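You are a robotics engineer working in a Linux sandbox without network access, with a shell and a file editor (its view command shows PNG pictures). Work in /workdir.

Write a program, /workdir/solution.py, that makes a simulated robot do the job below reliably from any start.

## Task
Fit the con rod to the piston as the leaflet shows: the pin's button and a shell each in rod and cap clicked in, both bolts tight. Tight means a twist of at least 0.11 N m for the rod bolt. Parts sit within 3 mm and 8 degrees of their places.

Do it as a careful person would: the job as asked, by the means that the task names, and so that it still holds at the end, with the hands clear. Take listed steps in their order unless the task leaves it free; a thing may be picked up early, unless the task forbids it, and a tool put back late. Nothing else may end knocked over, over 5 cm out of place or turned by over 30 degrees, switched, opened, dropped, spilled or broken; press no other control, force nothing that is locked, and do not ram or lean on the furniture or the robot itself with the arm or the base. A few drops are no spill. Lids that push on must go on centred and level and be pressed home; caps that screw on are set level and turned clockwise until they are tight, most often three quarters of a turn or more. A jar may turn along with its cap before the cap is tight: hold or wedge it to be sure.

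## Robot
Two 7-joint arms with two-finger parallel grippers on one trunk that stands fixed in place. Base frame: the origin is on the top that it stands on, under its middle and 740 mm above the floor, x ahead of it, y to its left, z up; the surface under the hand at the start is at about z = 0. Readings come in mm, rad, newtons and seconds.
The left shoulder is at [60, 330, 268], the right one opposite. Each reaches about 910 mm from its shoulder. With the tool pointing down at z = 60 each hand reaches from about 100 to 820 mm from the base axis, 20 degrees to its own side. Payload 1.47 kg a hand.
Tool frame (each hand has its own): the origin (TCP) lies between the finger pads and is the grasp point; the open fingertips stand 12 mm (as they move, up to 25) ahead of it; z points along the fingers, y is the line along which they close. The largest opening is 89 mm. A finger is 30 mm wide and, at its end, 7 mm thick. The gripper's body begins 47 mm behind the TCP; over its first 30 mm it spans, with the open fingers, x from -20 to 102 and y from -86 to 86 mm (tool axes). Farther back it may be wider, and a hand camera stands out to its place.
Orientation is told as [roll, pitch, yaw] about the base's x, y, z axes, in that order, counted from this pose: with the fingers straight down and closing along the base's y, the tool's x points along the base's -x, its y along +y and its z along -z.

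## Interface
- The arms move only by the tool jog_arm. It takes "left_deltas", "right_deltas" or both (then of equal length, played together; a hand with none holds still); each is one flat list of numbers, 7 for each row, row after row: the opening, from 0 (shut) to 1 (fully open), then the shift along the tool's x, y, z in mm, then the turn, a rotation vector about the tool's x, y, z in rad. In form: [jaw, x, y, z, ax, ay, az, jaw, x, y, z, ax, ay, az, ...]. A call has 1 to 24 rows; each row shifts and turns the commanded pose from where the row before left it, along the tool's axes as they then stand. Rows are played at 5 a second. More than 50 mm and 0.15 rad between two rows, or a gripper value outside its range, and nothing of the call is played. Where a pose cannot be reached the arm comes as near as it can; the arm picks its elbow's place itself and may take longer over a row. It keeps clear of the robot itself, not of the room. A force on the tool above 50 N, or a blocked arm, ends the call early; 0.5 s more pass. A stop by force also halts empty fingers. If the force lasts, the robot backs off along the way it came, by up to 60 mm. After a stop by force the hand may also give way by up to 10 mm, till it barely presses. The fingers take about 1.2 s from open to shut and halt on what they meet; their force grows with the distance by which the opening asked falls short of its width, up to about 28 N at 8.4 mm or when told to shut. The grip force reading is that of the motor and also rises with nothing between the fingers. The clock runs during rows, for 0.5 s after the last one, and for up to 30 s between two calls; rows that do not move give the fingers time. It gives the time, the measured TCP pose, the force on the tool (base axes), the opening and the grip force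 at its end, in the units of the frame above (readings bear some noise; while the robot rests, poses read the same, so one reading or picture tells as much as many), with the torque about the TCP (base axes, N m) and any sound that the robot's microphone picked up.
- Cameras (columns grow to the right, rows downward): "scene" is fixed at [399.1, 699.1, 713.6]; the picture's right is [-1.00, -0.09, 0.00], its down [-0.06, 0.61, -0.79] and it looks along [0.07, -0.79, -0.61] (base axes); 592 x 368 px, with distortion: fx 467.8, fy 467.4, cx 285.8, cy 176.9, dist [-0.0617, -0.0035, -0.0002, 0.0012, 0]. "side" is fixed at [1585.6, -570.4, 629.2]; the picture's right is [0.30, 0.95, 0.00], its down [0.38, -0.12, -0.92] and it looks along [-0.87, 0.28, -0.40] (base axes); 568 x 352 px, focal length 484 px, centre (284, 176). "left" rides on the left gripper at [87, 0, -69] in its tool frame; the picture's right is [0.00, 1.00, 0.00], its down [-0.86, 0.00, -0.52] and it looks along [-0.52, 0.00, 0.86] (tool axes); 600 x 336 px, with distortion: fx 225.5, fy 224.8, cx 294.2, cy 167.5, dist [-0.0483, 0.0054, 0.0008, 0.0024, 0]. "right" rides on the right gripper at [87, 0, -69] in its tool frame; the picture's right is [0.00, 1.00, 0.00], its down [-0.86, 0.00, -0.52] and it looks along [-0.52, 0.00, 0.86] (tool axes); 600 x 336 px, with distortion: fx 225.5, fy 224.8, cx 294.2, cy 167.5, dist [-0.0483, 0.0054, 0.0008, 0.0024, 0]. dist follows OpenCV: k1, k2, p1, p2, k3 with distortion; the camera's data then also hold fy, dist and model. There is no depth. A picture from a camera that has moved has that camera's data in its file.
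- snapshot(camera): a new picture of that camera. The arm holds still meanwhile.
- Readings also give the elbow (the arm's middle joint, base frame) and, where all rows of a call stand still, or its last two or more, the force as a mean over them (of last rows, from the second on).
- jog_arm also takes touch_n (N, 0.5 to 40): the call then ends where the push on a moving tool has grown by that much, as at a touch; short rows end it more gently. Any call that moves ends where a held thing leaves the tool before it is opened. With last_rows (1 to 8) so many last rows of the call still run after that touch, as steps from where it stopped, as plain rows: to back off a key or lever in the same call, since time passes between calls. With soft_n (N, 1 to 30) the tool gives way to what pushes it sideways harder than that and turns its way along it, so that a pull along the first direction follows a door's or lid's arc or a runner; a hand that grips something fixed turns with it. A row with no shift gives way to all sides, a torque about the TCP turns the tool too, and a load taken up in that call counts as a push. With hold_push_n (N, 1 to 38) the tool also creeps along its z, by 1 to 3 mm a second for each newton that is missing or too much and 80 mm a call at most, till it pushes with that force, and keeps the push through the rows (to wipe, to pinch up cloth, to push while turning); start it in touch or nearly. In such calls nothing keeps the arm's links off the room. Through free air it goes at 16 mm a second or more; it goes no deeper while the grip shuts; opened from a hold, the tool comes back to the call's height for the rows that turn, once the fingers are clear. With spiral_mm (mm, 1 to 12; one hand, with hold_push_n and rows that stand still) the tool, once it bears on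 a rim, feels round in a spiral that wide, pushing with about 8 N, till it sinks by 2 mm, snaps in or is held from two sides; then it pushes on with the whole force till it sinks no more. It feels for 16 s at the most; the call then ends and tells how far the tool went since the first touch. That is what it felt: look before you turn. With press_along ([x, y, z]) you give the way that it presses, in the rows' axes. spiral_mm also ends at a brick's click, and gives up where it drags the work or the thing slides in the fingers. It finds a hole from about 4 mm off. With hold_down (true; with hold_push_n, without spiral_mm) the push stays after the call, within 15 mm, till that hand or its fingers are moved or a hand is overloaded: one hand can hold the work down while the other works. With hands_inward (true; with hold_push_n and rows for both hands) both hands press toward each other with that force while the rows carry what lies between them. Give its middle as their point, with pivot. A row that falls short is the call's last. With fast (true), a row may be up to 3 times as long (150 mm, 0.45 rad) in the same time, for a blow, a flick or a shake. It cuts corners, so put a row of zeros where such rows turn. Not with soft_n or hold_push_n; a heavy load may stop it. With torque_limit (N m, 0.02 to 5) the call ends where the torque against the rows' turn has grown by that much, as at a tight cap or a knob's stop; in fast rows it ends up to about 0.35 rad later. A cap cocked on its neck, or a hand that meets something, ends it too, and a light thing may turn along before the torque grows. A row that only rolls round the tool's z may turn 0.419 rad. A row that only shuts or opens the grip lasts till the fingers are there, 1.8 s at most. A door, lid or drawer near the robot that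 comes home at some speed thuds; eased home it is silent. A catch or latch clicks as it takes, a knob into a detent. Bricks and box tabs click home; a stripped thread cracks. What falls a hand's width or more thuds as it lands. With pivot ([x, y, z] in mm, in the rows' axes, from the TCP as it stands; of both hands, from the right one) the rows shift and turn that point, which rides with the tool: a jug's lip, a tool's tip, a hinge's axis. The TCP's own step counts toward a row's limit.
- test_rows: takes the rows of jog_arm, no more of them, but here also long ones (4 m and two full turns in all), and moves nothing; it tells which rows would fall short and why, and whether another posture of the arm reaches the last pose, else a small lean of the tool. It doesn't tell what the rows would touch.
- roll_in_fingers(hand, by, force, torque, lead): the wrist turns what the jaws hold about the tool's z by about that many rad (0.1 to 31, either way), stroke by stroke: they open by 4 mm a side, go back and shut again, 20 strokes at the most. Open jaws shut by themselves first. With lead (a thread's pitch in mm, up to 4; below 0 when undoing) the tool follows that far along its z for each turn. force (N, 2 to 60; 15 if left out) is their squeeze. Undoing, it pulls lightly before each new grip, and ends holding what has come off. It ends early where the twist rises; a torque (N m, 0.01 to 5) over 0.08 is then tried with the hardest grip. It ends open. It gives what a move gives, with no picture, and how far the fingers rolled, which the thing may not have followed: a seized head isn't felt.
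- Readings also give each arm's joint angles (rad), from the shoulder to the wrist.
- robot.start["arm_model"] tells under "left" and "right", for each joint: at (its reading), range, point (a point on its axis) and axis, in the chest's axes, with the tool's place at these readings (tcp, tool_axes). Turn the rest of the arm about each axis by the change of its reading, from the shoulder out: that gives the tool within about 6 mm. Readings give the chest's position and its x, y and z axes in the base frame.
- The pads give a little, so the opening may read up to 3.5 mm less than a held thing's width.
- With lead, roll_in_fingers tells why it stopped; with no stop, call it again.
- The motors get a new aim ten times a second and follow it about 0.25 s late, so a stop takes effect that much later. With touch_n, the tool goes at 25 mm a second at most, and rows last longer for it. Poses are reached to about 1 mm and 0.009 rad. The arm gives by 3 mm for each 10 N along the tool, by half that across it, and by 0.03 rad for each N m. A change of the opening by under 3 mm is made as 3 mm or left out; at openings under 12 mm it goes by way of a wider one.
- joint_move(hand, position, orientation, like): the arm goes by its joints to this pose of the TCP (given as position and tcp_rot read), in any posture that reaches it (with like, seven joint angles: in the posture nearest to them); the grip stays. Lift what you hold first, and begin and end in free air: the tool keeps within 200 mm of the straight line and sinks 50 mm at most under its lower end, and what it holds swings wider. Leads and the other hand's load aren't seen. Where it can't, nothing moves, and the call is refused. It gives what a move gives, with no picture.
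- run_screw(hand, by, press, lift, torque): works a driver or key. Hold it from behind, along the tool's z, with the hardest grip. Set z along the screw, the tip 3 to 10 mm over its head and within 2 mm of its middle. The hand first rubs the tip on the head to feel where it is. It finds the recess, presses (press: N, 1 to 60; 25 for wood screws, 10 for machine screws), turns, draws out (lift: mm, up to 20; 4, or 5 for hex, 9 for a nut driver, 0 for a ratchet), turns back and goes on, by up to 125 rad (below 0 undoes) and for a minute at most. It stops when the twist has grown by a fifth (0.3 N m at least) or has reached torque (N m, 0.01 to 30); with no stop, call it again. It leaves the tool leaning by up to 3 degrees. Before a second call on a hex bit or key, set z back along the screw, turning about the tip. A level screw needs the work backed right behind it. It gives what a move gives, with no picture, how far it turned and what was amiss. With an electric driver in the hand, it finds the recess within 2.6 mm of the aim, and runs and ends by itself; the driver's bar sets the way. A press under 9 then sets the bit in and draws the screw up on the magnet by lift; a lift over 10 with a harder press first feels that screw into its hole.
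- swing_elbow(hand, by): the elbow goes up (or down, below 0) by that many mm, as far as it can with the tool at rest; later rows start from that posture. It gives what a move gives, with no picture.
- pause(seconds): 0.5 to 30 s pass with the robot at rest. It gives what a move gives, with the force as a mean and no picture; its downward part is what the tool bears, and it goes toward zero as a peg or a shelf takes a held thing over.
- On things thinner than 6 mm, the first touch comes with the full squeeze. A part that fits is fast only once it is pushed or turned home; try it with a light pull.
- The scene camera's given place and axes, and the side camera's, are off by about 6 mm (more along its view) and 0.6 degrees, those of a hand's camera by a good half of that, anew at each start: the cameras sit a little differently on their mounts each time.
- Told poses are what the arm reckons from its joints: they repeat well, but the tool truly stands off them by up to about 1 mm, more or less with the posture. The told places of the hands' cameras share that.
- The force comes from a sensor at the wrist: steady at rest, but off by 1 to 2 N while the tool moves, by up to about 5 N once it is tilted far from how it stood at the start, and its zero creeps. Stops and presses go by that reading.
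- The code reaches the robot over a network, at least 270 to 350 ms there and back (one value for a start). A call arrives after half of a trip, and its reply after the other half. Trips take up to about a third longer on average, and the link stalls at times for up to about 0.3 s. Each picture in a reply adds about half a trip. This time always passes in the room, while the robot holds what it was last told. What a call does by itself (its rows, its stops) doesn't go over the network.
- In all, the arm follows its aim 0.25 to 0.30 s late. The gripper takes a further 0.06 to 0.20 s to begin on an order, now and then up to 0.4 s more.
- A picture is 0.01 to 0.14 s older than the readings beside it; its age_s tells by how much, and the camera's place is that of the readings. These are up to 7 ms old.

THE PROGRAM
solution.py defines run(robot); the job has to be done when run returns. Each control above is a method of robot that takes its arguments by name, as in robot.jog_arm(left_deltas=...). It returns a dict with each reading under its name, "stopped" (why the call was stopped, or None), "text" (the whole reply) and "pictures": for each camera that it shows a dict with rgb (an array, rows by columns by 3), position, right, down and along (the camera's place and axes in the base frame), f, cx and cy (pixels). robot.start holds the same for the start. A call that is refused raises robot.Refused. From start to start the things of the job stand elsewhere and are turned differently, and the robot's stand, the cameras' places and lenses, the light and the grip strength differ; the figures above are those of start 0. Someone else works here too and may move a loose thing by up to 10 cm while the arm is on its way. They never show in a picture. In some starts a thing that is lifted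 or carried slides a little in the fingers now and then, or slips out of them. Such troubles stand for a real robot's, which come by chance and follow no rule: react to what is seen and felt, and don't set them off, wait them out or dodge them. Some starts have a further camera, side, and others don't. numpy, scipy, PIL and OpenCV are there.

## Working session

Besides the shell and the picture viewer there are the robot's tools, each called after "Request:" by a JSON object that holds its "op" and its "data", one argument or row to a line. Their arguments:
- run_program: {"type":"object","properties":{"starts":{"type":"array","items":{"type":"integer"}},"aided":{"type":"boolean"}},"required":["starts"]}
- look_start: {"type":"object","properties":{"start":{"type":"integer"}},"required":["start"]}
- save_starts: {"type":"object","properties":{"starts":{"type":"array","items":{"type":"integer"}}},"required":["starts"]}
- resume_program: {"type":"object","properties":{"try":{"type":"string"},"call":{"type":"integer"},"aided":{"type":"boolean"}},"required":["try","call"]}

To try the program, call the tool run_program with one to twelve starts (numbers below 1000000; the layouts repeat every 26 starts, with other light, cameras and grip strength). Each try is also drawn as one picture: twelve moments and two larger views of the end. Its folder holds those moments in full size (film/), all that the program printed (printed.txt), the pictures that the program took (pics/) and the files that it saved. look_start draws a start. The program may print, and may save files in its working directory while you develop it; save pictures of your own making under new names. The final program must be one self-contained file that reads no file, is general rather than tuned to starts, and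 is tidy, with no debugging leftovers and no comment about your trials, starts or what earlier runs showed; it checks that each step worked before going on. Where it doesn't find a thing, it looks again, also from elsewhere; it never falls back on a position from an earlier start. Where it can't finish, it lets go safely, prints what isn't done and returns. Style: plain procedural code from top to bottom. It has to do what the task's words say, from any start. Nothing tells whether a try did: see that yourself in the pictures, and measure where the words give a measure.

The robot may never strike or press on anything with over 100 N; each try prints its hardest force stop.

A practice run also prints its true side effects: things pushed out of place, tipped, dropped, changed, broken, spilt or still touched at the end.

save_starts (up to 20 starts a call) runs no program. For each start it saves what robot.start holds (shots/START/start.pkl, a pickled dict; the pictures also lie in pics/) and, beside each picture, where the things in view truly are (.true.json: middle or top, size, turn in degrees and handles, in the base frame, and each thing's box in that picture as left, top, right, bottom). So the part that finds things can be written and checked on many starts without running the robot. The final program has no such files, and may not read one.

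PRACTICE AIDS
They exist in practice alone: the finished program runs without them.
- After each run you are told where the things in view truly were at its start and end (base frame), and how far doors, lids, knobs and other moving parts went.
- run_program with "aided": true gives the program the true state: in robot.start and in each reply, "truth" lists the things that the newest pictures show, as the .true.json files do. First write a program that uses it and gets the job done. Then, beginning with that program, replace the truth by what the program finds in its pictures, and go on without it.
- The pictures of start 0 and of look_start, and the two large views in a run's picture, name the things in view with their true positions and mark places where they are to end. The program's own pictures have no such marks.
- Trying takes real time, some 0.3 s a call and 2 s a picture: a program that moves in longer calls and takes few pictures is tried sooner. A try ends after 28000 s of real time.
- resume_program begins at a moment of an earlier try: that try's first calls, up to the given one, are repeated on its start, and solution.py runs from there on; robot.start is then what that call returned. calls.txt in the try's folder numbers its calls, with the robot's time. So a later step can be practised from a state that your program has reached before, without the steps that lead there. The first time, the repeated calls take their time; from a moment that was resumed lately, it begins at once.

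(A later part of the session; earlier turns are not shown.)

```bash
cd /workdir && cat src/20_world.py src/30_motion.py
```

```text
# ----------------------------------------------------------------------------------------------
# What the arms must keep clear of. An obstacle is an upright rounded box: (pose, half size, radius).
# ----------------------------------------------------------------------------------------------
S = {}  # everything that is known about the robot and the bench during a run


def block(T, low, high):
    low, high = np.array(low, float), np.array(high, float)
    return T @ frame((low + high) / 2), np.abs(high - low) / 2, 0.0


def drum(T, radius, low, high):
    return T @ shift(z=(low + high) / 2), np.array([0, 0, (high - low) / 2]), float(radius)


BASE, MAST = np.eye(4), shift(-8, 0, 100) @ turn(EY, rad(-13))
FEET = {hand: frame(SHOULDER[hand] * [1, 1, 0]) for hand in HANDS}
ROBOT = {"mast": [drum(BASE, 50, 0, 46), drum(BASE, 36, 46, 84), block(turn(EY, rad(-7)), (-82, -25, 83), (84, 25, 99)),
                  drum(MAST, 22, 0, 900), block(MAST, (-60, -90, 640), (70, 90, 900))],
         **{hand + " pedestal": [drum(foot, 65, 0, 14), drum(foot, 47, 0, 215), block(foot, (-95, -15, 20), (0, 15, 60))]
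            for hand, foot in FEET.items()}}
# The room round its fixed parts that the robot does not let its arms enter.
KEEP_OUT = [block(BASE, (-60, -56, 0), (56, 56, 66)), drum(MAST, 42, 0, 900), block(MAST, (-85, -115, 615), (95, 115, 900))]
KEEP_OUT += [drum(foot, *size) for foot in FEET.values() for size in ((79, 0, 95), (71, 95, 215))]


def bench_obstacles(F):
    """The fixture and what is fixed to the bench with it; F is the fixture's pose."""
    posts = [block(F, (-96, -57, 0), (96, 57, 11))] + [drum(F @ shift(s * 82, t * 43), 7, 0, 18) for s in (-1, 1) for t in (-1, 1)]
    for s in (-1, 1):
        posts += [block(F, (s * 56.5, -16, 0), (s * 71, 16, 171)), block(F, (s * 29.5, -16, 163), (s * 60, 16, 171)),
                  block(F, (s * 34, -16, 171), (s * 72, 16, 185))]
    posts += [drum(F, 50, 0, 22), drum(F, 42, 0, 34), block(F, (-42, -32, 0), (-25, 32, 78)), block(F, (25, -32, 0), (42, 32, 78))]
    piston = [block(F, (-30, -33, 0), (30, 33, 72))]
    holders = [block(F, (164, -94, 0), (196, -66, 21)), block(F, (180, 36, 0), (320, 64, 3)),
               drum(F @ shift(198, 50), 10, 0, 18), drum(F @ shift(250, 50), 9, 0, 36), drum(F @ shift(302, 50), 9, 0, 36),
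               block(F, (-432, 32, 0), (-277, 48, 14))]
    return {"posts": posts, "piston": piston, "holders": holders, "wall": [block(F, (-1500, 535, -10), (1500, 700, 1500)), block(F, (-1500, 515, 500), (1500, 700, 1500))],
            "cartons": [block(F, (355, 360, 0), (900, 535, 75))]}


def distances(points, obstacles):
    """Signed distance from each point (... x 3) to the nearest of the obstacles."""
    flat = points.reshape(-1, 3).astype(np.float32)
    nearest = np.full(len(flat), 200.0, np.float32)
    low, high = flat.min(axis=0), flat.max(axis=0)
    for T, half, radius in obstacles:
        span = np.abs(T[:3, :3]) @ (half + [radius, radius, 0]) + 110
        if np.any(T[:3, 3] - span > high) or np.any(T[:3, 3] + span < low):
            continue
        x, y, z = np.abs(T[:3, :3].T.astype(np.float32) @ (flat - T[:3, 3].astype(np.float32)).T) - half[:, None].astype(np.float32)
        side = np.hypot(np.maximum(x, 0), np.maximum(y, 0)) + np.minimum(np.maximum(x, y), 0) - radius
        nearest = np.minimum(nearest, np.hypot(np.maximum(side, 0), np.maximum(z, 0)) + np.minimum(np.maximum(side, z), 0))
    return nearest.reshape(points.shape[:-1])


def obstacles(skip=()):
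    return [solid for name, solids in S["obstacles"].items() if name not in skip for solid in solids]


def tip(gap):
    """How far the fingertips stand ahead of the TCP at this opening."""
    return -30 + np.sqrt(55.0 ** 2 - (gap / 2 - 8.9) ** 2)


def gripper_balls(gap):
    """Balls (x, y, z, radius) in the tool frame that cover the gripper and its camera."""
    y, z = gap / 2, tip(gap)
    elbow = np.array([np.interp(gap, (0, 24, 89), (39, 49, 73)), np.interp(gap, (0, 24, 89), (-45, -50, -68))])
    joint = np.array([y + 11, z - 46])
    balls = []
    for s in (-1, 1):
        balls += [(x, s * (y + 3.2), z - d, 3.2) for x in (-12, -4, 4, 12) for d in (3, 10, 18, 26, 35)]
        balls += [(x, s * (y + 8), z - d, 4) for x in (-6, 6) for d in (14, 23, 32)]
        balls += [(x, s * joint[0], joint[1], 8) for x in (-8, 8)]
        balls += [(0, s * p[0], p[1], 10) for p in (elbow, (2 * elbow + joint) / 3, (elbow + 2 * joint) / 3)]
        balls += [(x, s * 38, -60, 17) for x in (-5, 15)] + [(4, s * 27, -88, 31), (2, s * 18, -122, 37)]
        balls += [(-44, s * 9, d, 16) for d in (-92, -112)] + [(x, s * 7, d, 15) for x, d in ((88, -88), (96, -79))]
    balls += [(5, s * 12, -70, 26) for s in (-1, 1)]
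    return np.array(balls + [(48, 0, -114, 10), (66, 0, -102, 10), (0, 0, -160, 41)], float)


# Balls that cover the right arm: the link that each rides on, its place there, and its radius.
ARM_BALLS = np.array([(0, 0, 0, -10, 54), (0, 0, 75, 0, 57), (1, 0, 78, 55, 54), (1, 0, 70, 105, 56), (1, 0, 5, 135, 56), (2, 8, 0, 215, 52),
                      (3, 0, 22, 0, 56), (3, 0, -25, 0, 57), (3, 0, -68, 0, 55), (3, -36, -68, 45, 55), (3, -66, -56, 82, 53),
                      (3, -72, 0, 88, 54), (3, -77, 0, 150, 47), (4, 0, 0, -142, 46), (4, 0, -42, -100, 42), (4, 0, -57, -52, 42),
                      (5, 0, -52, 0, 46), (5, 0, 22, 0, 48), (5, -40, 0, 5, 46), (5, -76, 0, 0, 44), (5, -76, 0, 45, 41)], float)
LINK = ARM_BALLS[:, 0]
HAND_BALLS = np.array([(0, s * y, z, r) for s in (-1, 1) for y, z, r in ((22, 0, 24), (32, -60, 33), (20, -110, 39))]
                      + [(0, 0, -160, 41), (-42, 0, -102, 24), (92, 0, -83, 24)], float)


def arm_balls(hand, q):
    """Centres of the balls that cover the arm at joint vectors q, and the tool's rotations and places."""
    Rs, ps = links(hand, q)
    side = np.array([1, MIRROR[hand][0], 1])
    return np.stack([ps[int(b[0])] + Rs[int(b[0])] @ (b[1:4] * side) for b in ARM_BALLS], axis=1), Rs[6], ps[6]


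def whole_arm(hand):
    """Balls that cover an arm as it stands, with its gripper and what that holds."""
    centres, R, p = arm_balls(hand, joints(hand)[None])
    tool = tool_balls(hand)
    return np.concatenate([np.c_[centres[0], ARM_BALLS[:, 4]], np.c_[tool[:, :3] @ R[0].T + p[0], tool[:, 3]]])


def tool_balls(hand):
    """A coarse cover of the gripper as it is, with its load."""
    balls = gripper_balls(reading(hand, "finger_gap"))
    fingers = [(0, s * (reading(hand, "finger_gap") / 2 + 4), z, 19) for s in (-1, 1) for z in (12, -12)]
    return np.concatenate([balls[balls[:, 3] >= 10], fingers, S["held"][hand]["balls"] if hand in S["held"] else np.zeros((0, 4))])


def apart(centres, radii, balls):
    """Least gap between sets of balls (n x m x 3, m) and other balls (k x 4), for each of the n sets."""
    gaps = cdist(centres.reshape(-1, 3), balls[:, :3]) - balls[:, 3]
    return (gaps.min(axis=1).reshape(centres.shape[:2]) - radii).min(axis=1)


def arm_room(hand, q, other=None):
    """Clearance of the links at joint vectors q from the bench, the rest of the robot and each other."""
    centres, R, p = arm_balls(hand, q)
    radii = ARM_BALLS[:, 4]
    room = np.minimum(distances(centres, obstacles([hand + " pedestal"])), centres[:, :, 2]) - radii
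    room[:, LINK == 0] += 30
    allowed = (distances(centres[:, LINK > 1], KEEP_OUT) - radii[LINK > 1]).min(axis=1)
    centres = np.concatenate([centres, p[:, None] + HAND_BALLS[:, :3] @ np.swapaxes(R, 1, 2)], axis=1)
    radii, link = np.r_[radii, HAND_BALLS[:, 3]], np.r_[LINK, [7] * len(HAND_BALLS)]
    outer, inner = np.nonzero(link[:, None] - link >= 3)
    folded = (norm(centres[:, outer] - centres[:, inner], axis=2) - radii[outer] - radii[inner]).min(axis=1) - 10
    room = np.minimum(np.minimum(room.min(axis=1), allowed), folded)
    return room if other is None else np.minimum(room, apart(centres, radii, other) - 12)


def tool_room(poses, balls, skip=(), other=None):
    """Clearance of balls that ride on the tool at these poses: from obstacles, and from the bench top."""
    poses = np.asarray(poses)
    centres = poses[:, None, :3, 3] + balls[:, :3] @ np.swapaxes(poses[:, :3, :3], 1, 2)
    room = (distances(centres, obstacles(skip)) - balls[:, 3]).min(axis=1)
    if other is not None:
        room = np.minimum(room, apart(centres, balls[:, 3], other))
    return room, (centres[:, :, 2] - balls[:, 3]).min(axis=1)


def allowed_room(poses, balls):
    """Clearance of balls that ride on the tool at these poses from the room that the robot keeps them out of."""
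    return (distances(poses[:, None, :3, 3] + balls[:, :3] @ np.swapaxes(poses[:, :3, :3], 1, 2), KEEP_OUT) - balls[:, 3]).min(axis=1)


def reading(hand, name):
    return S["reply"][hand + "_" + name]


def joints(hand):
    return np.array(reading(hand, "joint angles")) * MIRROR[hand]


# ----------------------------------------------------------------------------------------------
# Moving the arms
# ----------------------------------------------------------------------------------------------
FULL_GAP = 89.0
RANDOM = np.random.default_rng(0)


class Trouble(Exception):
    """A step did not work and has to be looked at again."""


class Hopeless(Exception):
    """A step cannot be done."""


def pose(hand):
    return frame(reading(hand, "position"), Rotation.from_euler("xyz", reading(hand, "tcp_rot")).as_matrix() @ DOWN)


def force(hand):
    return np.array(reading(hand, "contact_force"))


def call(name, **given):
    S["reply"] = getattr(S["robot"], name)(**given)
    S["heard"] += [line for line in S["reply"]["text"].splitlines() if line.startswith("heard")]
    for hand, held in list(S["held"].items()):
        if reading(hand, "finger_gap") < held["width"] - 7:
            del S["held"][hand]
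            S["aim"][hand] = pose(hand)
            lose(held["kind"], apply(pose(hand) @ held["part"], MIDDLE[held["kind"]]))
            rest(1.0)
            raise Trouble(f"the {held['kind']} has left the fingers")
    return S["reply"]


def lose(kind, place):
    """Notes that a part has to be looked for around a place, lying any way."""
    S["dropped"].add(kind)
    note_place(kind, place)


def note_place(kind, place):
    """Keeps the places at which parts of a kind have been, the latest first."""
    S["places"][kind] = [place] + [old for old in S["places"].get(kind, []) if norm((old - place)[:2]) > 60]


def rest(seconds=0.5):
    call("pause", seconds=seconds)


def commanded(hand):
    """The pose that the hand was last told, or the measured one if a stop has changed that."""
    aim, now = S["aim"][hand], pose(hand)
    off, askew = gap_between(aim, now)
    return frame(aim[:3, 3] if off < 1.0 else now[:3, 3], aim[:3, :3] if askew < 0.011 else now[:3, :3])


def rows_between(hand, A, B, step, twist=0.12):
    distance, angle = gap_between(A, B)
    count = max(1, int(np.ceil(max(distance / step, angle / twist))))
    stations = [blend(A, B, s) for s in np.linspace(0, 1, count + 1)]
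    steps = [inv(a) @ b for a, b in zip(stations, stations[1:])]
    return [np.r_[S["jaw"][hand], D[:3, 3], rotvec(D[:3, :3])] for D in steps]


def play(hand, rows, **options):
    """Plays rows and tells why they stopped, or None."""
    for first in range(0, len(rows), 24):
        stopped = call("jog_arm", **{hand + "_deltas": np.ravel(rows[first:first + 24]).tolist()}, **options)["stopped"]
        if stopped:
            S["aim"][hand] = pose(hand)
            return stopped.split(";")[0]
    return None


def line(hand, *poses, step=20.0, **options):
    """Leads the tool straight through the poses and tells why it stopped, or None."""
    path = [commanded(hand), *poses]
    S["aim"][hand] = poses[-1]
    return play(hand, [row for A, B in zip(path, path[1:]) for row in rows_between(hand, A, B, step)], **options)


def glide(hand, *poses, step=20.0, **options):
    """A straight move through free air, which has to arrive."""
    stopped = line(hand, *poses, step=step, **options)
    if not stopped and gap_between(pose(hand), poses[-1])[0] > 1.5:
        stopped = line(hand, poses[-1], step=step, **options)
    if stopped or gap_between(pose(hand), poses[-1])[0] > 4:
        raise Trouble(f"the {hand} hand did not arrive ({stopped})")


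def settle(hand, T, point=(0, 0, 0)):
    """Trims the hand's place until a point that rides on it stands where the pose T puts it."""
    for _ in range(2):
        error = apply(T, point) - apply(pose(hand), point)
        if not 0.35 < norm(error) < 4:
            return
        play(hand, [np.r_[S["jaw"][hand], error @ T[:3, :3], 0, 0, 0]])


def set_gap(hand, gap):
    """Drives the fingers to an opening and gives the opening that they came to."""
    S["jaw"][hand] = float(np.clip(gap / FULL_GAP, 0, 1))
    play(hand, [np.r_[S["jaw"][hand], np.zeros(6)]] * 2)
    return reading(hand, "finger_gap")


def dense(poses, step, twist):
    found = [poses[0]]
    for A, B in zip(poses, poses[1:]):
        distance, angle = gap_between(A, B)
        count = max(1, int(np.ceil(max(distance / step, angle / twist))))
        found += [blend(A, B, s) for s in np.linspace(0, 1, count + 1)[1:]]
    return found


def travel(q, goal):
    """A measure of the joints' way from postures to a goal."""
    return np.abs(q - goal) @ [1, 1, 1, 1, 0.7, 0.8, 0.3]


def course(hand, poses, start=None, other=None, toward=None):
    """Costs and postures at the first pose from which the arm can lead the tool through all of them, best first.

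    Ways with a part in the hand count most: the way here if it has one, or the way on toward a posture.
    From a given start, the arm may use up some of its margins."""
    other = S["parked"][OTHER[hand]] if other is None else other
    first = q = postures(hand, poses[0], 72) if start is None else start[None]
    cost = np.zeros(len(q))
    for T in dense(poses, 45, 0.25):
        if not len(q):
            break
        q, arrived = follow(hand, q, T)
        room, free = arm_room(hand, q, other), joint_room(q)
        strain = (2 * np.maximum(1 - room / 40, 0) ** 2 + 2 * np.maximum(1 - room / 14, 0) ** 2 + 2 * np.maximum(1 - free / 0.45, 0) ** 2
                  + 3 * np.maximum(1.0 - q[:, 3], 0) + 3 * np.maximum(0.35 - np.abs(np.sin(q[:, 5])), 0)
                  + np.maximum(480 - links(hand, q)[1][3][:, 2], 0) / 120 + np.maximum(np.abs(q[:, [0, 2]]) - 1.6, 0).sum(axis=1))
        good = arrived & (room > 0) & (free > 0.1) if start is None else arrived & (room > -12) & (free > 0.02)
        first, q, cost = first[good], q[good], np.maximum(cost, strain)[good]
    cost += (0.15 if hand in S["held"] else 0.04) * travel(first, joints(hand)) + (0 if toward is None else 0.15 * travel(first, toward))
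    cost += max((SHOULDER[hand][1] - poses[0][1, 3]) / SHOULDER[hand][1] - 1, 0)
    order = np.argsort(cost)
    return cost[order], first[order]


def joint_path(hand, goal, leeway, margin):
    """Joint vectors that lead from where the arm stands to the goal with a margin of room round it, or None.

    The tool rises by no more than the leeway above the higher end, and keeps well over the bench if that is small.
    The elbow stays high, since the robot takes another posture than the one asked if that is low."""
    other, balls = whole_arm(OTHER[hand]), tool_balls(hand)

    def rooms(q):
        Rs, ps = links(hand, q)
        poses = np.tile(np.eye(4), (len(q), 1, 1))
        poses[:, :3, :3], poses[:, :3, 3] = Rs[6], ps[6]
        room, height = tool_room(poses, balls, other=other)
        ease = np.minimum(100 * joint_room(q), (ps[3][:, 2] - 300) / 8)
        return np.c_[arm_room(hand, q, other), ease, allowed_room(poses, balls) + 12], np.minimum(room, height - S["unknown height"]), ps[6]

    ends = np.array([joints(hand), goal])
    arm_ends, tool_ends, places = rooms(ends)
    edge = min(apply(inv(S["F"]), places)[:, 1].min() - 25, -100 - leeway / 2)

    def reach(a, b):
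        """The share of the way from a to b that is free."""
        shares = np.linspace(0, 1, int(np.abs(b - a).max() / 0.035) + 2)
        q = a + shares[:, None] * (b - a)
        arm, tool, place = rooms(q)
        away = np.abs(q[:, None] - ends)[..., None]
        least = np.minimum(arm_ends + 100 * away[:, :, :4].max(axis=2), np.maximum(arm_ends, 0) + 15 * away.max(axis=2))
        bad = np.any(arm < np.minimum(least.min(axis=1) - 1, margin), axis=1)
        bad |= tool < np.minimum((tool_ends - 2 + 0.2 * cdist(place, places)).min(axis=1), 1.6 * margin)
        bad |= (place[:, 2] > places[:, 2].max() + leeway) | (apply(inv(S["F"]), place)[:, 1] < edge)
        return shares[max(bad.argmax() - 3, 0)] if bad.any() else 1.0

    trees = [[[q]] for q in ends]
    for tree in trees:
        for _ in range(4):
            q = tree[-1][-1]
            raised, arrived = follow(hand, q[None], moved(tool_pose(hand, q), 60 * EZ))
            if arrived[0] and joint_room(raised[0]) > 0.03 and reach(q, raised[0]) == 1:
                tree.append(tree[-1] + [raised[0]])
    path = next((a + b[::-1] for a in trees[0] for b in trees[1] if reach(a[-1], b[-1]) == 1), None)
    for attempt in range(500):
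        if path:
            break
        aim = ends[0] + RANDOM.uniform() * (ends[1] - ends[0]) + RANDOM.normal(size=7) * (0.5 + attempt / 200)
        aim, grown = np.clip(aim, Q_LOW + 0.25, Q_HIGH - 0.25), {}
        for side in (attempt % 2, 1 - attempt % 2):
            branch = min(trees[side], key=lambda b: norm(b[-1] - aim))
            share = reach(branch[-1], aim)
            if share == 0:
                break
            aim = branch[-1] + share * (aim - branch[-1])
            grown[side] = branch + [aim]
            trees[side].append(grown[side])
        if len(grown) == 2 and share == 1:
            path = grown[0] + grown[1][-2::-1]
    short = path and [path[0]]
    while path and len(path) > 1:
        path = path[next(i for i in range(len(path) - 1, 0, -1) if i == 1 or reach(path[0], path[i]) == 1):]
        short.append(path[0])
    return lowered(hand, short, reach) if short and hand in S["held"] else short


def lowered(hand, path, reach):
    """A path with its middle brought down to the level of its lower end where that is free, so that a part is carried low."""
    nodes = [path[0]]
    for a, b in zip(path, path[1:]):
        nodes += list(np.linspace(a, b, int(gap_between(tool_pose(hand, a), tool_pose(hand, b))[0] / 170) + 2)[1:])
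    level = min(tool_pose(hand, q)[2, 3] for q in (path[0], path[-1]))
    for i in list(range(1, len(nodes) - 1)) * 5:
        T = tool_pose(hand, nodes[i])
        q, arrived = follow(hand, nodes[i][None], moved(T, -40 * EZ))
        if T[2, 3] > level + 25 and arrived[0] and reach(nodes[i - 1], q[0]) == 1 and reach(q[0], nodes[i + 1]) == 1:
            nodes[i] = q[0]
    return nodes


def euler(T):
    R = T[:3, :3] @ DOWN
    yaw = np.arctan2(R[1, 0], R[0, 0])
    R = rot(-yaw * EZ) @ R
    return [float(a) for a in (np.arctan2(-R[1, 2], R[1, 1]), np.arctan2(-R[2, 0], R[0, 0]), yaw)]


def joint_move(hand, q):
    S["aim"][hand] = T = tool_pose(hand, q)
    return call("joint_move", hand=hand, position=T[:3, 3].tolist(), orientation=euler(T), like=(q * MIRROR[hand]).tolist())["stopped"]


def swing(hand, a, b):
    """One straight stretch in joint space, in pieces that the robot takes as they are. An arm that is stopped backs off."""
    if np.max(np.abs(b - a) * [1, 1, 1, 1, 1, 1, 0.5]) < 0.7:
        try:
            stopped = joint_move(hand, b)
            if stopped:
                S["bumps"] += "force" in stopped or "blocked" in stopped
                joint_move(hand, a)
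                raise (Trouble if S["bumps"] < 3 else Hopeless)(f"the {hand} arm was stopped on its way")
            return norm(np.subtract(*arm_balls(hand, np.array([joints(hand), b]))[0]), axis=1).max() < 50 and np.abs(joints(hand) - b).max() < 0.6
        except S["robot"].Refused:
            if np.abs(b - a).max() < 0.12:
                return False
    return swing(hand, a, (a + b) / 2) and swing(hand, (a + b) / 2, b)


def back_out(hand):
    """Moves a hand that finds no way on by a short straight step to where it has more room."""
    here, balls, found = pose(hand), tool_balls(hand), []
    for way in (EZ, -here[:3, 2], EX, -EX, EY, -EY):
        poses = dense([here, moved(here, 50 * way)], 10, 0.1)
        room, cost = np.minimum(*tool_room(poses, balls)), course(hand, [here, poses[-1]], joints(hand))[0]
        if len(cost) and room.min() > min(room[0] - 2, 5):
            found.append((cost[0] - min(room[-1], 60) / 20 - way[2], poses[-1]))
    if found:
        line(hand, min(found, key=lambda entry: entry[0])[1], step=5, touch_n=6)


def go(hand, choices):
    """Takes the arm through free air to the first of these postures that it finds a way to."""
    for leeway, margin in ((130, 22), (260, 22), (2000, 22), (2000, 11))[0 if hand in S["held"] else 2:]:
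        for goal in choices[:12:3]:
            path = joint_path(hand, goal, leeway, margin)
            if path and all(swing(hand, a, b) for a, b in zip(path, path[1:]) if np.abs(b - a).max() > 0.004):
                return
    back_out(hand)
    raise Trouble(f"the {hand} arm found no way")


def arm_cover(hand, q):
    """Balls that cover an arm and its open gripper in a posture."""
    centres, R, p = arm_balls(hand, q[None])
    tool = np.array([(0, s * 45, -25, 50) for s in (-1, 1)] + [(0, 0, -110, 65), (90, 0, -83, 28)], float)
    return np.concatenate([np.c_[centres[0], ARM_BALLS[:, 4]], np.c_[tool[:, :3] @ R[0].T + p[0], tool[:, 3]]])


def choose_parking():
    """For each arm a posture in which it keeps out of the other's way."""
    S["parked"] = {hand: arm_cover(hand, joints(hand))[:2] for hand in HANDS}
    S["parking"] = {}
    busy = np.array([S["F"][:2, 3], (300, 0)])
    for hand in HANDS:
        found = []
        for angle in rad(np.arange(-150, 151, 30)):
            T = frame(SHOULDER[hand] + 260 * heading(angle) + 170 * EZ, rot(angle * EZ) @ DOWN)
            if tool_room([T], gripper_balls(FULL_GAP))[0][0] > 30:
                cost, q = course(hand, [T])
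                found += [(c + 4 * np.exp(-cdist(arm_cover(hand, p)[5:, :2], busy) / 250).mean(axis=0).sum(), p) for c, p in zip(cost[:8], q)]
        S["parking"][hand] = np.array([p for _, p in sorted(found, key=lambda entry: entry[0])])
    S["parked"] = {hand: arm_cover(hand, S["parking"][hand][0]) for hand in HANDS}


def park(hand):
    if np.abs(joints(hand) - S["parking"][hand][0]).max() > 0.3:
        go(hand, S["parking"][hand])


def take_up(option):
    """Brings a hand to the first pose of an option, with the other arm out of the way."""
    hand = option["hand"]
    if OTHER[hand] not in S["held"]:
        park(OTHER[hand])
    if "straight" in option:
        glide(hand, *option["straight"], step=8, touch_n=8)
    else:
        go(hand, option["postures"])
    return hand
```

```bash
cd /workdir && cat src/58_grasp.py src/60_handle.py
```

```text
# ----------------------------------------------------------------------------------------------
# Choosing a hand and a hold
# ----------------------------------------------------------------------------------------------
def holds(point, closing, lead, depth, width, tilts, fits=True, cost=0.0, margin=8.0):
    """Ways to hold a part: dicts with its pose in the tool frame, and whether it can be fitted from there.

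    The fingers close along `closing` on `width`, and come at `point` along `lead`, tilted about the closing
    axis. Their foremost edge or corner ends `depth` beyond that point. All this is in the part's frame.
    The tilts come in the order of preference."""
    found = []
    for rank, tilt in enumerate(tilts):
        for side in SIDES:
            R = axes(rot(closing * rad(tilt)) @ lead, side * closing)
            way = lead @ R
            share = np.clip(way[0] / 0.35, -1, 1)
            corner = np.array([13 * share, 0, tip(width) - 2])
            ahead = 2 + 13 * abs(way[0]) * (1 - abs(share))
            tool = frame(np.asarray(point) + lead * (depth - ahead) - R @ corner, R)
            found.append({"part": inv(tool), "pad": corner - 5 * EZ, "width": width, "open": min(width + 2 * margin, FULL_GAP),
                          "fits": fits, "cost": cost + 0.25 * rank})
    return found


def fingertips(point, tilts=(0,), closing=EX):
    """Ways to set shut fingers on a point of a part."""
    return holds(point, closing, -EZ, 0, 0, tilts, margin=0)


def spins(count):
    return [turn(EZ, a) for a in np.arange(count) * 2 * np.pi / count]


def rolled(found, angles):
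    """The same holds further round a ring."""
    return [{**hold, "part": hold["part"] @ turn(EY, rad(angle)), "cost": hold["cost"] + abs(angle) / 20} for angle in angles for hold in found]


SHELL_HOLDS = (rolled(holds((0, 0, -25.1), EY, -EZ, -2.5, 22, (0,)), (0, 18, -18))
               + holds((0, 0, 0), EX, -EZ, 12, 50, (0, 20), False, 0.3) + holds((0, -12, 0), EX, -EZ, 20, 50, (45,), False, 0.5)
               + holds((0, -5, 0), EX, EZ, -1.5, 50, (-60,), False, 0.5))
CAP_HOLDS = (rolled(holds((0, 0, 32.5), EY, -EZ, 12, 24, (0,)), (0, 15, -15)) + holds((32, 0, 0), EY, EZ, 16, 24, (0,), False)
             + holds((27, 0, 0), EY, EZ, 20, 24, (25, -25, 45, -45), False, 0.3) + holds((BOLT_SPAN + 2, 0, 17), EZ, EY, 9, 34, (0, 30, -30), False, 1))
HOLDS = {"rod": holds((0, 0, -78), EX, EY, 9.5, 26.5, (-30, -42, -18, -7), margin=5) + holds((0, 0, -55), EX, EY, 9.5, 29, (10, 28), False),
         "pin": holds((0, 4, 31.3), EX, -EZ, 15, 23.8, (65, 78, 50, 90)),
         "button": holds((0, 0, 20), EX, -EZ, 6.8, 23.8, (45, 58, 32, 75, 90)) + holds((0, 0, 0), EX, EZ, 8, 11, (0, 25), False)
         + holds((0, 0, 20), EX, -EZ, 8, 23.8, (0,), False),
         "dowel": holds((0, 0, 8), EX, -EZ, 6.5, 12, (0,)) + holds((0, -4, 8), EX, -EZ, 8.3, 12, (22,), cost=0.7)
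         + holds((0, 0, 14), EX, -EY, 4.5, 12, (0,), cost=1) + holds((0, 0, 0), EX, -EY, 4.5, 12, (0, 40), False)
         + holds((0, 0, 0), EZ, -EY, 4.5, 16, (0, 40), False),
         "copper shell": SHELL_HOLDS, "bright shell": SHELL_HOLDS, "cap": CAP_HOLDS, "lined cap": CAP_HOLDS,
         "bolt": holds((0, 0, 7), EX, -EY, 6, 16, (35, 22, 48, 10)) + holds((0, 0, 0), EX, -EY, 6, 16, (-15, -35), False)}
SPINS = {kind: spins(12 if kind in ("pin", "button", "dowel", "bolt") else 2) for kind in HOLDS}
SAME = {kind: SPINS[kind] + [UPSIDE_DOWN @ G for G in SPINS[kind] if kind in ("pin", "dowel")] for kind in HOLDS}

ASSEMBLY = ("piston", "rod", "lined cap")  # what the fingers may touch at a seat

# The way of each part into its seat, in the seat's frame: from where it is aimed to where it is let go.
SHELL_WAY = [shift(z=38), shift(z=2.7)]
WAYS = {"rod": [shift(0, -90, 45), shift(z=45), shift()], "pin": [shift(z=70), shift(z=21)], "button": [shift(z=20), shift(z=0.5)],
        "dowel": [shift(z=20), shift()], "copper shell": SHELL_WAY, "bright shell": SHELL_WAY, "lined cap": [shift(z=24), shift()],
        "bolt": [shift(z=58), shift(z=21)]}


def cover_balls(kind, X):
    """Balls that cover a part at the pose X."""
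    cells, member = np.unique(np.round((POINTS[kind] - MIDDLE[kind]) / 18), axis=0, return_inverse=True)
    groups = [apply(X, POINTS[kind][member.ravel() == i]) for i in range(len(cells))]
    return np.array([[*group.mean(axis=0), norm(group - group.mean(axis=0), axis=1).max()] for group in groups])


def passage(poses, gaps, skip):
    """A cost for leading the gripper through the poses with these openings; infinite if it does not fit.

    The fingers may touch the obstacles that are named in skip."""
    stations = np.array(dense(poses, 12, 0.1))
    balls = np.concatenate([gripper_balls(gap) for gap in gaps])
    fingers = balls[:, 3] < 5
    near, low = tool_room(stations, balls[fingers], skip)
    if near.min() < 0.5 or low.min() < 0.8:
        return np.inf
    wide = min(np.min(tool_room(stations, balls[~fingers])), allowed_room(stations, balls).min() + 1.5)
    return 1.5 * max(1 - near.min() / 6, 0) ** 2 + 2.5 * max(1 - wide / 18, 0) ** 2 if wide > 1.5 else np.inf


def cheapest(options, hands=HANDS, toward=None):
    """The best of options (dicts with poses and a cost) with the hand for it and its postures, or None.

    The more often a step has failed, the more chance has a say, so that it is not tried the same way again."""
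    best = None
    options = [{**option, "cost": option["cost"] + RANDOM.uniform(0, 0.6 * np.clip(S["failures"] - 1, 0, 6))} for option in options]
    for option in sorted(options, key=lambda o: o["cost"]):
        if option["cost"] + 0.3 >= (best["cost"] if best else np.inf):
            break
        for hand in hands:
            cost, q = course(hand, option["poses"], toward=toward)
            if len(q) and (not best or option["cost"] + cost[0] < best["cost"]):
                best = {**option, "cost": option["cost"] + cost[0], "postures": q, "hand": hand}
    return best


def pick_options(part, hold):
    """Ways to take a part from the bench with a hold: the poses for a first look, for a second one and for the grasp."""
    found = []
    for G in SAME[part["kind"]]:
        grasp = part["T"] @ G @ inv(hold["part"])
        too_low = max(1.5 - tool_room([grasp], gripper_balls(hold["width"])[:20])[1][0], 0)
        if grasp[2, 2] > -0.45 or abs(grasp[2, 1]) > 0.55 or too_low > min(hold["width"] / 4, 6):
            continue
        grasp = moved(grasp, too_low * EZ)
        for back, opening, extra in ((EZ, hold["open"], 0), (-grasp[:3, 2], hold["open"], 0.3), (EZ, hold["width"] + 7, 1)):
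            poses = [moved(grasp, 50 * back + 60 * EZ), moved(grasp, 50 * back), grasp]
            cost = passage(poses, (opening, hold["width"]), [part["name"]])
            if cost < np.inf:
                found.append({"poses": poses, "hold": hold, "open": opening, "T": part["T"] @ G, "cost": cost + extra + 3 * abs(grasp[2, 1])})
            if cost < 0.5:
                break
    return found


def place_options(seat, turns, way, hold, touched=()):
    """Ways to lead what a hold has along its way into a seat: a pose further out, the poses of that way, and the retreat."""
    found, skip = [], [*ASSEMBLY, *touched] + [part["name"] for part in S["loose"] if gap_between(part["T"], seat)[0] < 5]
    for G in turns:
        poses = [seat @ G @ station @ inv(hold["part"]) for station in way]
        if poses[0][2, 2] > 0.1:
            continue
        leave = poses[-1] @ shift(z=-55)
        cost = passage([poses[-1], leave], [hold["open"]], skip)
        for first in (moved(poses[0], 55 * EZ), poses[0] @ shift(z=-55)) if cost < np.inf else ():
            more = passage([first, *poses], [hold["width"]], skip)
            if more < np.inf:
                found.append({"poses": [first, *poses, leave], "hold": hold, "turn": G, "cost": max(cost, more)})
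            if more < 0.5:
                break
    return found


def swaps(kind, giving):
    """The holds that the other hand can take while one has a part: (cost, number of the hold, its pose in the first tool's frame)."""
    own = np.concatenate([gripper_balls(gap) for gap in (giving["width"], giving["width"] + 8)])
    found = []
    for number, hold in enumerate(HOLDS[kind] if kind in ("pin", "button", "lined cap") else []):
        balls = np.concatenate([gripper_balls(gap) for gap in (hold["width"], hold["open"])])
        poses = np.array([giving["part"] @ G @ inv(hold["part"]) for G in SAME[kind]])
        poses = poses[poses[:, 2, 2] < 0.3]
        if len(poses):
            centres = poses[:, None, :3, 3] + balls[:, :3] @ np.swapaxes(poses[:, :3, :3], 1, 2)
            room = np.min([apart(centres - back * poses[:, None, :3, 2], balls[:, 3], own) for back in (0, 12)], axis=0)
            found += [(4 + 2 * max(1 - r / 8, 0) ** 2 + 0.5 * (1 + T[2, 2]), number, T) for r, T in zip(room, poses) if r > 1.0]
    return found


def seat_options(kind, seat, hold, gone):
    """Ways to lead a part into its seat with a hold, once the loose parts of some kinds are gone."""
    loose = S["loose"]
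    set_loose([part for part in loose if part["kind"] not in gone])
    found = place_options(seat, SPINS[kind], WAYS[kind], hold) if hold["fits"] else []
    set_loose(loose)
    return found


def free_way(kind, seat):
    """The best way into a seat with any hold, were no loose parts about; its cost is infinite if there is none."""
    options = [{**option, "cost": option["cost"] + hold["cost"]} for hold in HOLDS[kind] for option in seat_options(kind, seat, hold, HOLDS)]
    return cheapest(options) or {"cost": np.inf}


def prospects(kind, seat):
    """For each hand and hold, what it would cost to get a part from there into its seat, with two handovers at most,
    and the posture for that if it needs none."""
    found = {}
    for number, hold in enumerate(HOLDS[kind]):
        options = seat_options(kind, seat, hold, [kind])
        for hand in HANDS:
            best = cheapest(options, [hand])
            found[hand, number] = (best["cost"] + hold["cost"], best["postures"][0]) if best else (np.inf, None)
    offers = [swaps(kind, hold) for hold in HOLDS[kind]]
    for _ in range(2):
        found = {(hand, number): min([found[hand, number]] + [(HOLDS[kind][number]["cost"] + cost + found[OTHER[hand], other][0], None)
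                                                              for cost, other, _ in offers[number]], key=lambda entry: entry[0])
                 for hand, number in found}
    return found


def plan_pick(part, onward):
    """The best way to take a part, given the prospects from there on."""
    best, options = None, {}
    for (hand, number), (later, toward) in sorted(onward.items(), key=lambda entry: entry[1][0]):
        if later + 0.5 >= (best["cost"] if best else np.inf):
            break
        if number not in options:
            options[number] = pick_options(part, HOLDS[part["kind"]][number])
        option = cheapest(options[number], [hand], toward)
        if option and (not best or option["cost"] + later < best["cost"]):
            best = {**option, "cost": option["cost"] + later, "later": later}
    return best


# ----------------------------------------------------------------------------------------------
# Taking, passing on and putting down
# ----------------------------------------------------------------------------------------------
CRADLE, FAR_OFF = (180, -80, 0), (0, -3000, 0)  # in the fixture's frame: the pin's cradle, and a spot with nothing round it
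ROLLING = ("pin", "button")  # these are carried low, since they would roll off the bench after a fall


def known(kind):
    """The loose part of this kind that was seen best, or None."""
    return max((part for part in S["loose"] if part["kind"] == kind), key=trust, default=None)


def find(kind):
    """A loose part of this kind; if none is known for sure, it is looked for where such parts were last, and then all over the bench."""
    grid = [apply(S["F"], (u, v, 0)) for v in (-130, 40, 210) for u in (-110, 110, -330, 330, -520, 500)]
    places = S["places"].get(kind, [])[:3]
    spots = [place * [1, 1, 0] + side * 70 * EX for place in places for side in SIDES]
    for height in (300, 240):
        for spot in spots + sorted(grid, key=lambda spot: norm(spot - places[0]) if places else 0):
            if known(kind) and trust(known(kind)) > 0.135:
                break
            review(tour([spot], height), spot, 260)
        else:
            S["misses"] = []
        if known(kind):
            note_place(kind, centre(known(kind)))
            return known(kind)
        S["dropped"].add(kind)
    raise Hopeless(f"the {kind} is nowhere to be seen")


def miss(part):
    """Notes that a part was not to be had where it had been seen."""
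    S["misses"].append((part["kind"], centre(part)))


def set_held(hand, kind, hold, X):
    S["held"][hand] = {**hold, "kind": kind, "meant": hold.get("meant", hold["part"]), "part": X, "balls": cover_balls(kind, X)}


def let_go(hand, opening):
    set_gap(hand, opening)
    S["held"].pop(hand, None)


def lie_in_fingers(views, held):
    """The pose of a held part in these views, which have the same tool pose, and whether it has slid."""
    tool, model = views[0]["tool"], SHAPES[held["kind"]]
    T, pad = tool @ held["part"], apply(tool, held["pad"])
    R = axes(pad - views[0]["camera"][:3, 3], tool[:3, 1])
    same, quality = fit(views, model, T, freedoms(pad, R, (0.4, 0.3, 0.15), (0.5, 0.8, 0.5)), search=False)
    if held["kind"] == "pin":
        swung = (frame(pad) @ turn(tool[:3, 1], angle) @ frame(-pad) @ T for angle in rad([-12, -9, -6, -3, 3, 6, 9, 12]))
        other, better = max((fit(views, model, X, freedoms(pad, R, (0.6, 0.3, 0.2), (0.5, 1, 0.5)), search=False) for X in swung), key=lambda found: found[1])
        if better > max(quality + 0.02, 0.35) and gap_between(same, other)[1] > 0.04:
            return other, True
    if quality > 0.55:
        return same, False
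    depth = 1.0 if held["kind"] in ("rod", "cap", "lined cap", "copper shell", "bright shell") else 0.25
    other, better = max((fit(views, model, T, freedoms(pad, R, (slide, 0.3, slide * depth), (0.7, 2, 0.7))) for slide in (1.5, 4, 4)), key=lambda found: found[1])
    return (other, True) if better > max(quality + 0.08, 0.25) else (same, False)


def examine(hand):
    """Takes a picture and finds in it how the part lies in the fingers; gives the view, with the part as part of the gripper.

    A slide is believed only if it still shows together with a second picture, which has another background."""
    view, held, here = look(hand), S["held"][hand], commanded(hand)
    T, slid = lie_in_fingers([view], held)
    if slid:
        glide(hand, here @ shift(z=-25))
        T, slid = lie_in_fingers([view, {**look(hand), "camera": view["camera"], "gripper": view["gripper"]}], held)
        glide(hand, here)
    set_held(hand, held["kind"], held, inv(view["tool"]) @ T)
< truncated lines 275-291 >
...[part if other["name"] == part["name"] else other for other in S["loose"]])
    return next(other for other in S["loose"] if other["T"] is part["T"])


def take(part, option):
    """Looks at a part twice on the way down, grips it and lifts it."""
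    kind, hand, hold = part["kind"], take_up(option), option["hold"]
    set_gap(hand, option["open"])
    views = [look(hand)]
    review(views, centre(part), 130)
    seen = min((p for p in S["loose"] if p["kind"] == kind), key=lambda p: norm(centre(p) - centre(part)), default=None)
    if not seen or norm(centre(seen) - centre(part)) > 30:
        miss(part)
        raise Trouble(f"the {kind} is not where it was")
    part = update(identify(views, seen) or seen)
    option = nearest_pick(hand, part, option, 0)
    glide(hand, option["poses"][1])
    views.append(read_bench(look(hand)))
    still = judge(views[1:], part)
    if still and (still["score"] < 0.12 or norm(centre(still) - centre(part)) > 5):
        miss(part)
        review(views[1:], centre(part), 130)
        glide(hand, option["poses"][0])
        raise Trouble(f"the {kind} is not where it was")
    part = update(identify(views, part) or part)
    option = nearest_pick(hand, part, option, 1)
    above, near, grasp = option["poses"]
    if abs(reading(hand, "finger_gap") - option["open"]) > 3:
        set_gap(hand, option["open"])
    glide(hand, near)
    line(hand, blend(near, grasp, 0.7), grasp, step=4, touch_n=5)
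    if gap_between(pose(hand), grasp)[0] > 3 or abs(set_gap(hand, 0) - hold["width"] + 1) > 5:
        set_gap(hand, option["open"])
        line(hand, near, above)
        set_loose([p for p in S["loose"] if p["name"] != part["name"]])
        miss(part)
        lose(kind, centre(part))
        raise Trouble(f"the fingers did not get hold of the {kind}")
    X = inv(pose(hand)) @ option["T"]
    set_held(hand, kind, hold, moved(X, (hold["part"][1, 3] - X[1, 3]) * EY))
    set_loose([p for p in S["loose"] if p["name"] != part["name"]])
    S["misses"] = []
    glide(hand, moved(grasp, 12 * EZ), *([moved(grasp, 28 * EZ)] if kind in ROLLING else [near, blend(near, above, 0.3)]), step=12)
    examine(hand)


def near_edge(spot):
    """How far a spot lies within the strip along the bench's front edge, from which a part may roll off."""
    return max(BENCH_LOW[1] + 170 - apply(inv(S["F"]), spot)[1], 0)


def lying(kind, rest, spot, angle=0.0):
    T = turn(EZ, angle) @ RESTS[kind][rest][0]
    return {"kind": kind, "rest": rest, "name": "", "score": 0.3, "T": moved(T, (spot - apply(T, MIDDLE[kind])) * [1, 1, 0])}


def detours(kind, onward):
    """For each way to lay a part on the bench, how often it must then be turned over until a hold leads on to its seat,
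    and the prospects of each hand and hold by way of the bench."""
    takes = {rest: {number for number, hold in enumerate(HOLDS[kind]) if pick_options(lying(kind, rest, apply(S["F"], FAR_OFF)), hold)}
             for rest, (_, _, rarity) in enumerate(RESTS[kind]) if rarity <= 1}
    leading, turns = {number for (_, number), (cost, _) in onward.items() if cost < np.inf}, {}
    for count in range(3):
        turns = {**{rest: count for rest in takes if takes[rest] & leading}, **turns}
        leading = leading.union(*[takes[rest] for rest in turns])
    return turns, {(hand, number): (HOLDS[kind][number]["cost"] + 5 * min((turns[rest] for rest in turns if number in takes[rest]), default=np.inf), None)
                   for hand, number in onward}


def free_places(kind, rest):
    """Ways for a part to lie in one of its rests, for each of the handiest free spots. The pin's first rest is its cradle."""
    if (kind, rest) == ("pin", 0):
        return [[lying(kind, rest, apply(S["F"], CRADLE), rotvec(S["F"][:3, :3])[2])]]
    spots = [apply(S["F"], (u, v, 0)) for u in np.arange(-420, 421, 35) for v in np.arange(-170, 250, 35) if abs(u) > 100 or "button" not in S["to fit"]]
    room = distances(np.array([[spot + 10 * EZ, spot + 90 * EZ] for spot in spots]), obstacles()).min(axis=1) - SIZE[kind]
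    costs = [norm(spot - (360, 0, 0)) + 0.5 * norm(spot - S["F"][:3, 3]) + 2 * near_edge(spot) + 8 * max(60 - r, 0) for spot, r in zip(spots, room)]
    chosen = []
    for number in np.argsort(costs):
        if room[number] > 30 and len(chosen) < 10 and all(norm(spots[number] - spot) > 65 for spot in chosen):
            chosen.append(spots[number])
    return [[lying(kind, rest, spot, angle) for angle in rad(np.arange(0, 360, 60))] for spot in chosen]


def put_down(hand, onward=None):
    """Lays what a hand holds on a free spot of the bench, from which it can be taken toward its seat if that is asked."""
    held, kind = S["held"][hand], S["held"][hand]["kind"]
    turns, by_bench = detours(kind, onward or {(hand, number): (0, None) for number in range(len(HOLDS[kind]))})
    best = None
    for rest in sorted(turns, key=lambda rest: (turns[rest], RESTS[kind][rest][2])):
        for count, parts in enumerate(free_places(kind, rest)):
            for part in parts:
                option = cheapest(pick_options(part, held), [hand])
                again = option and (plan_pick(part, by_bench if turns[rest] else onward) if onward else {"cost": 0.0})
                if again and (not best or option["cost"] + again["cost"] < best[0]):
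                    best = option["cost"] + again["cost"], option, part
            if best and best[0] < 2 + 1.5 * count + 5 * turns[rest]:
                break
        if best:
            break
    else:
        raise Hopeless(f"there is no way to put the {kind} down")
    _, option, part = best
    go(hand, option["postures"]) if OTHER[hand] in S["held"] else take_up(option)
    examine(hand)
    above, near, grasp = (T @ held["part"] @ inv(S["held"][hand]["part"]) for T in option["poses"])
    line(hand, near, moved(grasp, -4 * EZ), step=4, touch_n=4)
    let_go(hand, option["open"])
    glide(hand, moved(pose(hand), near[:3, 3] - grasp[:3, 3]), above)
    set_loose(S["loose"] + [part])


def drag_clear(part):
    """Draws a part that no hand can take toward free bench, with shut fingertips set on top of it."""
    kind, others = part["kind"], obstacles([part["name"]])
    points = apply(part["T"], POINTS[kind][:300])
    top = min(points[points[:, 2] > points[:, 2].max() - 2], key=lambda point: norm(point - centre(part)))
    options = []
    for way in (70 * heading(angle) for angle in rad(np.arange(0, 360, 30))):
        room = distances(points + np.linspace(0, 1, 8)[:, None, None] * way, others).min(axis=1)
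        cost = max(4 - room[-1] / 25, 0) + norm(top + way - (380, 0, 0)) / 100 + near_edge(top + way) / 30
        for tips in fingertips((0, 0, 0), (0, 25, 45)) if room.min() > min(room[0], 0) - 1 else ():
            for on in (frame(top) @ G @ inv(tips["part"]) for G in spins(8)):
                poses = [moved(on, 100 * EZ), moved(on, 12 * EZ), on, moved(on, way), moved(on, way + 80 * EZ)]
                options.append({"poses": poses, "cost": cost + tips["cost"]})
    options = [{**o, "cost": o["cost"] + passage(o["poses"], [0], [part["name"]])} for o in sorted(options, key=lambda o: o["cost"])[:200]]
    option = cheapest(options)
    set_loose([p for p in S["loose"] if option or p["name"] != part["name"]])
    if option:
        set_gap(option["hand"], 0)
        hand, (_, near, on, there, away) = take_up(option), option["poses"]
        overlap, shown, _, _ = looks([read_bench(look(hand))], part)
        if overlap > 0.25 or shown < 25:
            glide(hand, near)
            line(hand, moved(on, -8 * EZ), step=2, touch_n=3)
            play(hand, rows_between(hand, on, there, 3), hold_push_n=9 if kind == "rod" else 4, press_along=(-EZ @ on[:3, :3]).tolist())
            S["aim"][hand] = pose(hand)
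            glide(hand, moved(pose(hand), away[:3, 3] - there[:3, 3]))
        set_loose([p for p in S["loose"] if p["name"] != part["name"]])
    miss(part)
    lose(kind, centre(part))


def hand_over(giver, hold, relative):
    """Passes a part in mid-air to the other hand, which takes it at this pose in the giver's tool frame."""
    taker, held = OTHER[giver], S["held"][giver]
    inward = {hand: unit((0.25, -np.sign(SHOULDER[hand][1]), -0.5)) for hand in HANDS}
    attitudes = Rotation.random(1500, RANDOM).as_matrix()
    attitudes = attitudes[np.argsort(-attitudes[:, :, 2] @ inward[giver] - attitudes @ relative[:3, 2] @ inward[taker])[:40]]
    spots = sorted(((x, y, z) for x in (270, 360, 480) for y in (-130, 0, 130) for z in (170, 260, 380)),
                   key=lambda spot: spot[2] + abs(spot[1]) + 3 * max(200 - norm(spot[:2] - S["F"][:2, 3]), 0) + 3 * near_edge(spot))
    best = None
    for count, (R, spot) in enumerate((R, spot) for spot in spots for R in attitudes):
        if best and best[0] < 1 + count / 40:
            break
        giving, taking = [frame(spot, R), frame(spot, R) @ shift(z=-70)], [frame(spot, R) @ relative @ shift(z=z) for z in (-75, 0)]
        cost = passage(giving, [held["open"]], ()) + passage(taking, [hold["open"]], ())
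        first, mine = course(giver, giving) if cost < np.inf else ([], [])
        second, theirs = course(taker, taking, other=arm_cover(giver, mine[0])[:len(ARM_BALLS)]) if len(mine) else ([], [])
        if len(theirs) and (not best or cost + first[0] + second[0] < best[0]):
            best = cost + first[0] + second[0], mine, theirs
    if not best:
        raise Trouble("the hands found no place to meet")
    take_up({"hand": giver, "postures": best[1]})
    examine(giver)
    set_gap(taker, hold["open"])
    go(taker, best[2])
    kind, G = held["kind"], inv(held["part"]) @ relative @ hold["part"]
    T = pose(giver) @ S["held"][giver]["part"]
    for back in (75, 35):
        glide(taker, T @ G @ inv(hold["part"]) @ shift(z=-back))
        seen, quality = fit([look(taker)], SHAPES[kind], T, freedoms(apply(T, MIDDLE[kind]), np.eye(3), (1.2, 1.2, 1.2), (1, 1, 1)))
        T = seen if quality > 0.25 else T
    grasp = T @ G @ inv(hold["part"])
    glide(taker, grasp @ shift(z=-25))
    line(taker, grasp, step=4, touch_n=5)
    if gap_between(pose(taker), grasp)[0] > 3 or abs(set_gap(taker, 0) - hold["width"] + 1) > 5:
        set_gap(taker, hold["open"])
        line(taker, grasp @ shift(z=-90))
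        raise Trouble(f"the {taker} hand did not get hold of the {kind}")
    set_held(taker, kind, hold, inv(pose(taker)) @ T @ G)
    let_go(giver, held["width"] + 8)
    glide(giver, commanded(giver) @ shift(z=-70), step=12)
    park(giver)
    examine(taker)


def lay_aside(part):
    """Moves a loose part to a free spot, where it is to lie the way it is laid out if a hold allows that."""
    for hand in list(S["held"]):
        put_down(hand)
    kind = part["kind"]
    option = plan_pick(part, {(hand, number): (hold["cost"] + 6 * (not pick_options(lying(kind, 0, apply(S["F"], FAR_OFF)), hold)), None)
                              for hand in HANDS for number, hold in enumerate(HOLDS[kind])})
    if option:
        take(part, option)
        put_down(option["hand"])
    else:
        drag_clear(part)
        find(kind)


def make_room(kind, seat):
    """Lays aside the loose parts that bar the way into a seat, and gives the prospects for that seat."""
    for hand in [hand for hand, held in S["held"].items() if held["kind"] != kind]:
        put_down(hand)
    for lost in S["dropped"] & set(S["to fit"]) - {kind}:
        find(lost)
    for _ in range(3):
        onward = prospects(kind, seat)
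        least = min(cost for cost, _ in onward.values())
        way = free_way(kind, seat) if least > 3 else None
        if not way or way["cost"] + 2.5 >= least:
            break
        balls = gripper_balls(way["hold"]["open"])
        centres = np.array([apply(T, balls[:, :3]) for T in dense(way["poses"], 12, 0.1)])
        others = [part for part in S["loose"] if part["kind"] != kind and (kind, part["kind"]) != ("bright shell", "cap")]
        if others:
            lay_aside(min(others, key=lambda part: (distances(centres, S["obstacles"][part["name"]]) - balls[:, 3]).min()))
    if least == np.inf:
        raise Trouble(f"no hand gets to the seat of the {kind}")
    return onward


def low_way(hand, options, axis):
    """Of ways into a level seat with this axis, the best when begun level with it; a straight move there is preferred."""
    held, here, straight, swung = S["held"][hand], commanded(hand), [], []
    points = np.c_[apply(held["part"], POINTS[held["kind"]][:200]), np.zeros(200)]
    for option in options:
        inward = [moved(option["poses"][1], 30 * axis + 6 * EZ), *option["poses"][1:]]
        swung.append({**option, "poses": inward, "cost": max(option["cost"], passage(inward[:2], [held["width"]], ASSEMBLY)) + 1})
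        poses = [here, moved(inward[0], (here @ held["part"] - inward[0] @ held["part"])[:3, 3]), *inward[:2]]
        strain = course(hand, poses + inward[2:], joints(hand))[0]
        if len(strain) and np.min(tool_room(dense(poses, 12, 0.1), points)) > 5:
            cost = strain[0] + max(option["cost"], passage(poses, [held["width"]], ASSEMBLY))
            straight.append({**option, "hand": hand, "straight": poses[1:], "cost": cost})
    return min(filter(None, straight + [cheapest(swung, [hand])]), key=lambda option: option["cost"], default=None)


def fetch(kind, seat):
    """Gets a part into a hand that can lead it into its seat, and gives the way to do that."""
    onward = make_room(kind, seat)
    for _ in range(6):
        hand = next(iter(S["held"]), None)
        if not hand:
            part = find(kind)
            option = plan_pick(part, onward)
            if not option or option["cost"] - option["later"] > 4.5:
                aside = plan_pick(part, detours(kind, onward)[1])
                option = aside if aside and (not option or aside["cost"] + 4.5 < option["cost"] - option["later"]) else option
            if not option:
                drag_clear(part)
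                raise Trouble(f"the {kind} lay where no hand could take it")
            take(part, option)
            continue
        held = S["held"][hand]
        slide = held["part"] @ inv(held["meant"])
        good = held["fits"] and norm(apply(slide, held["pad"]) - held["pad"]) < 6 and norm(rotvec(slide[:3, :3])) < 0.35
        options = place_options(seat, SPINS[kind], WAYS[kind], held) if good else []
        direct, low = cheapest(options, [hand]), low_way(hand, options, seat[:3, 2]) if kind in ROLLING else None
        direct = low if direct and low and low["cost"] < direct["cost"] + 2 else direct
        cost, number, relative = min(((c + onward[OTHER[hand], n][0], n, T) for c, n, T in swaps(kind, held)), key=lambda o: o[0], default=(np.inf,) * 3)
        if direct and direct["cost"] < cost + 1:
            return direct
        if cost < np.inf:
            hand_over(hand, HOLDS[kind][number], relative)
        else:
            put_down(hand, onward)
    raise Trouble(f"the {kind} did not come into a good hold")
```

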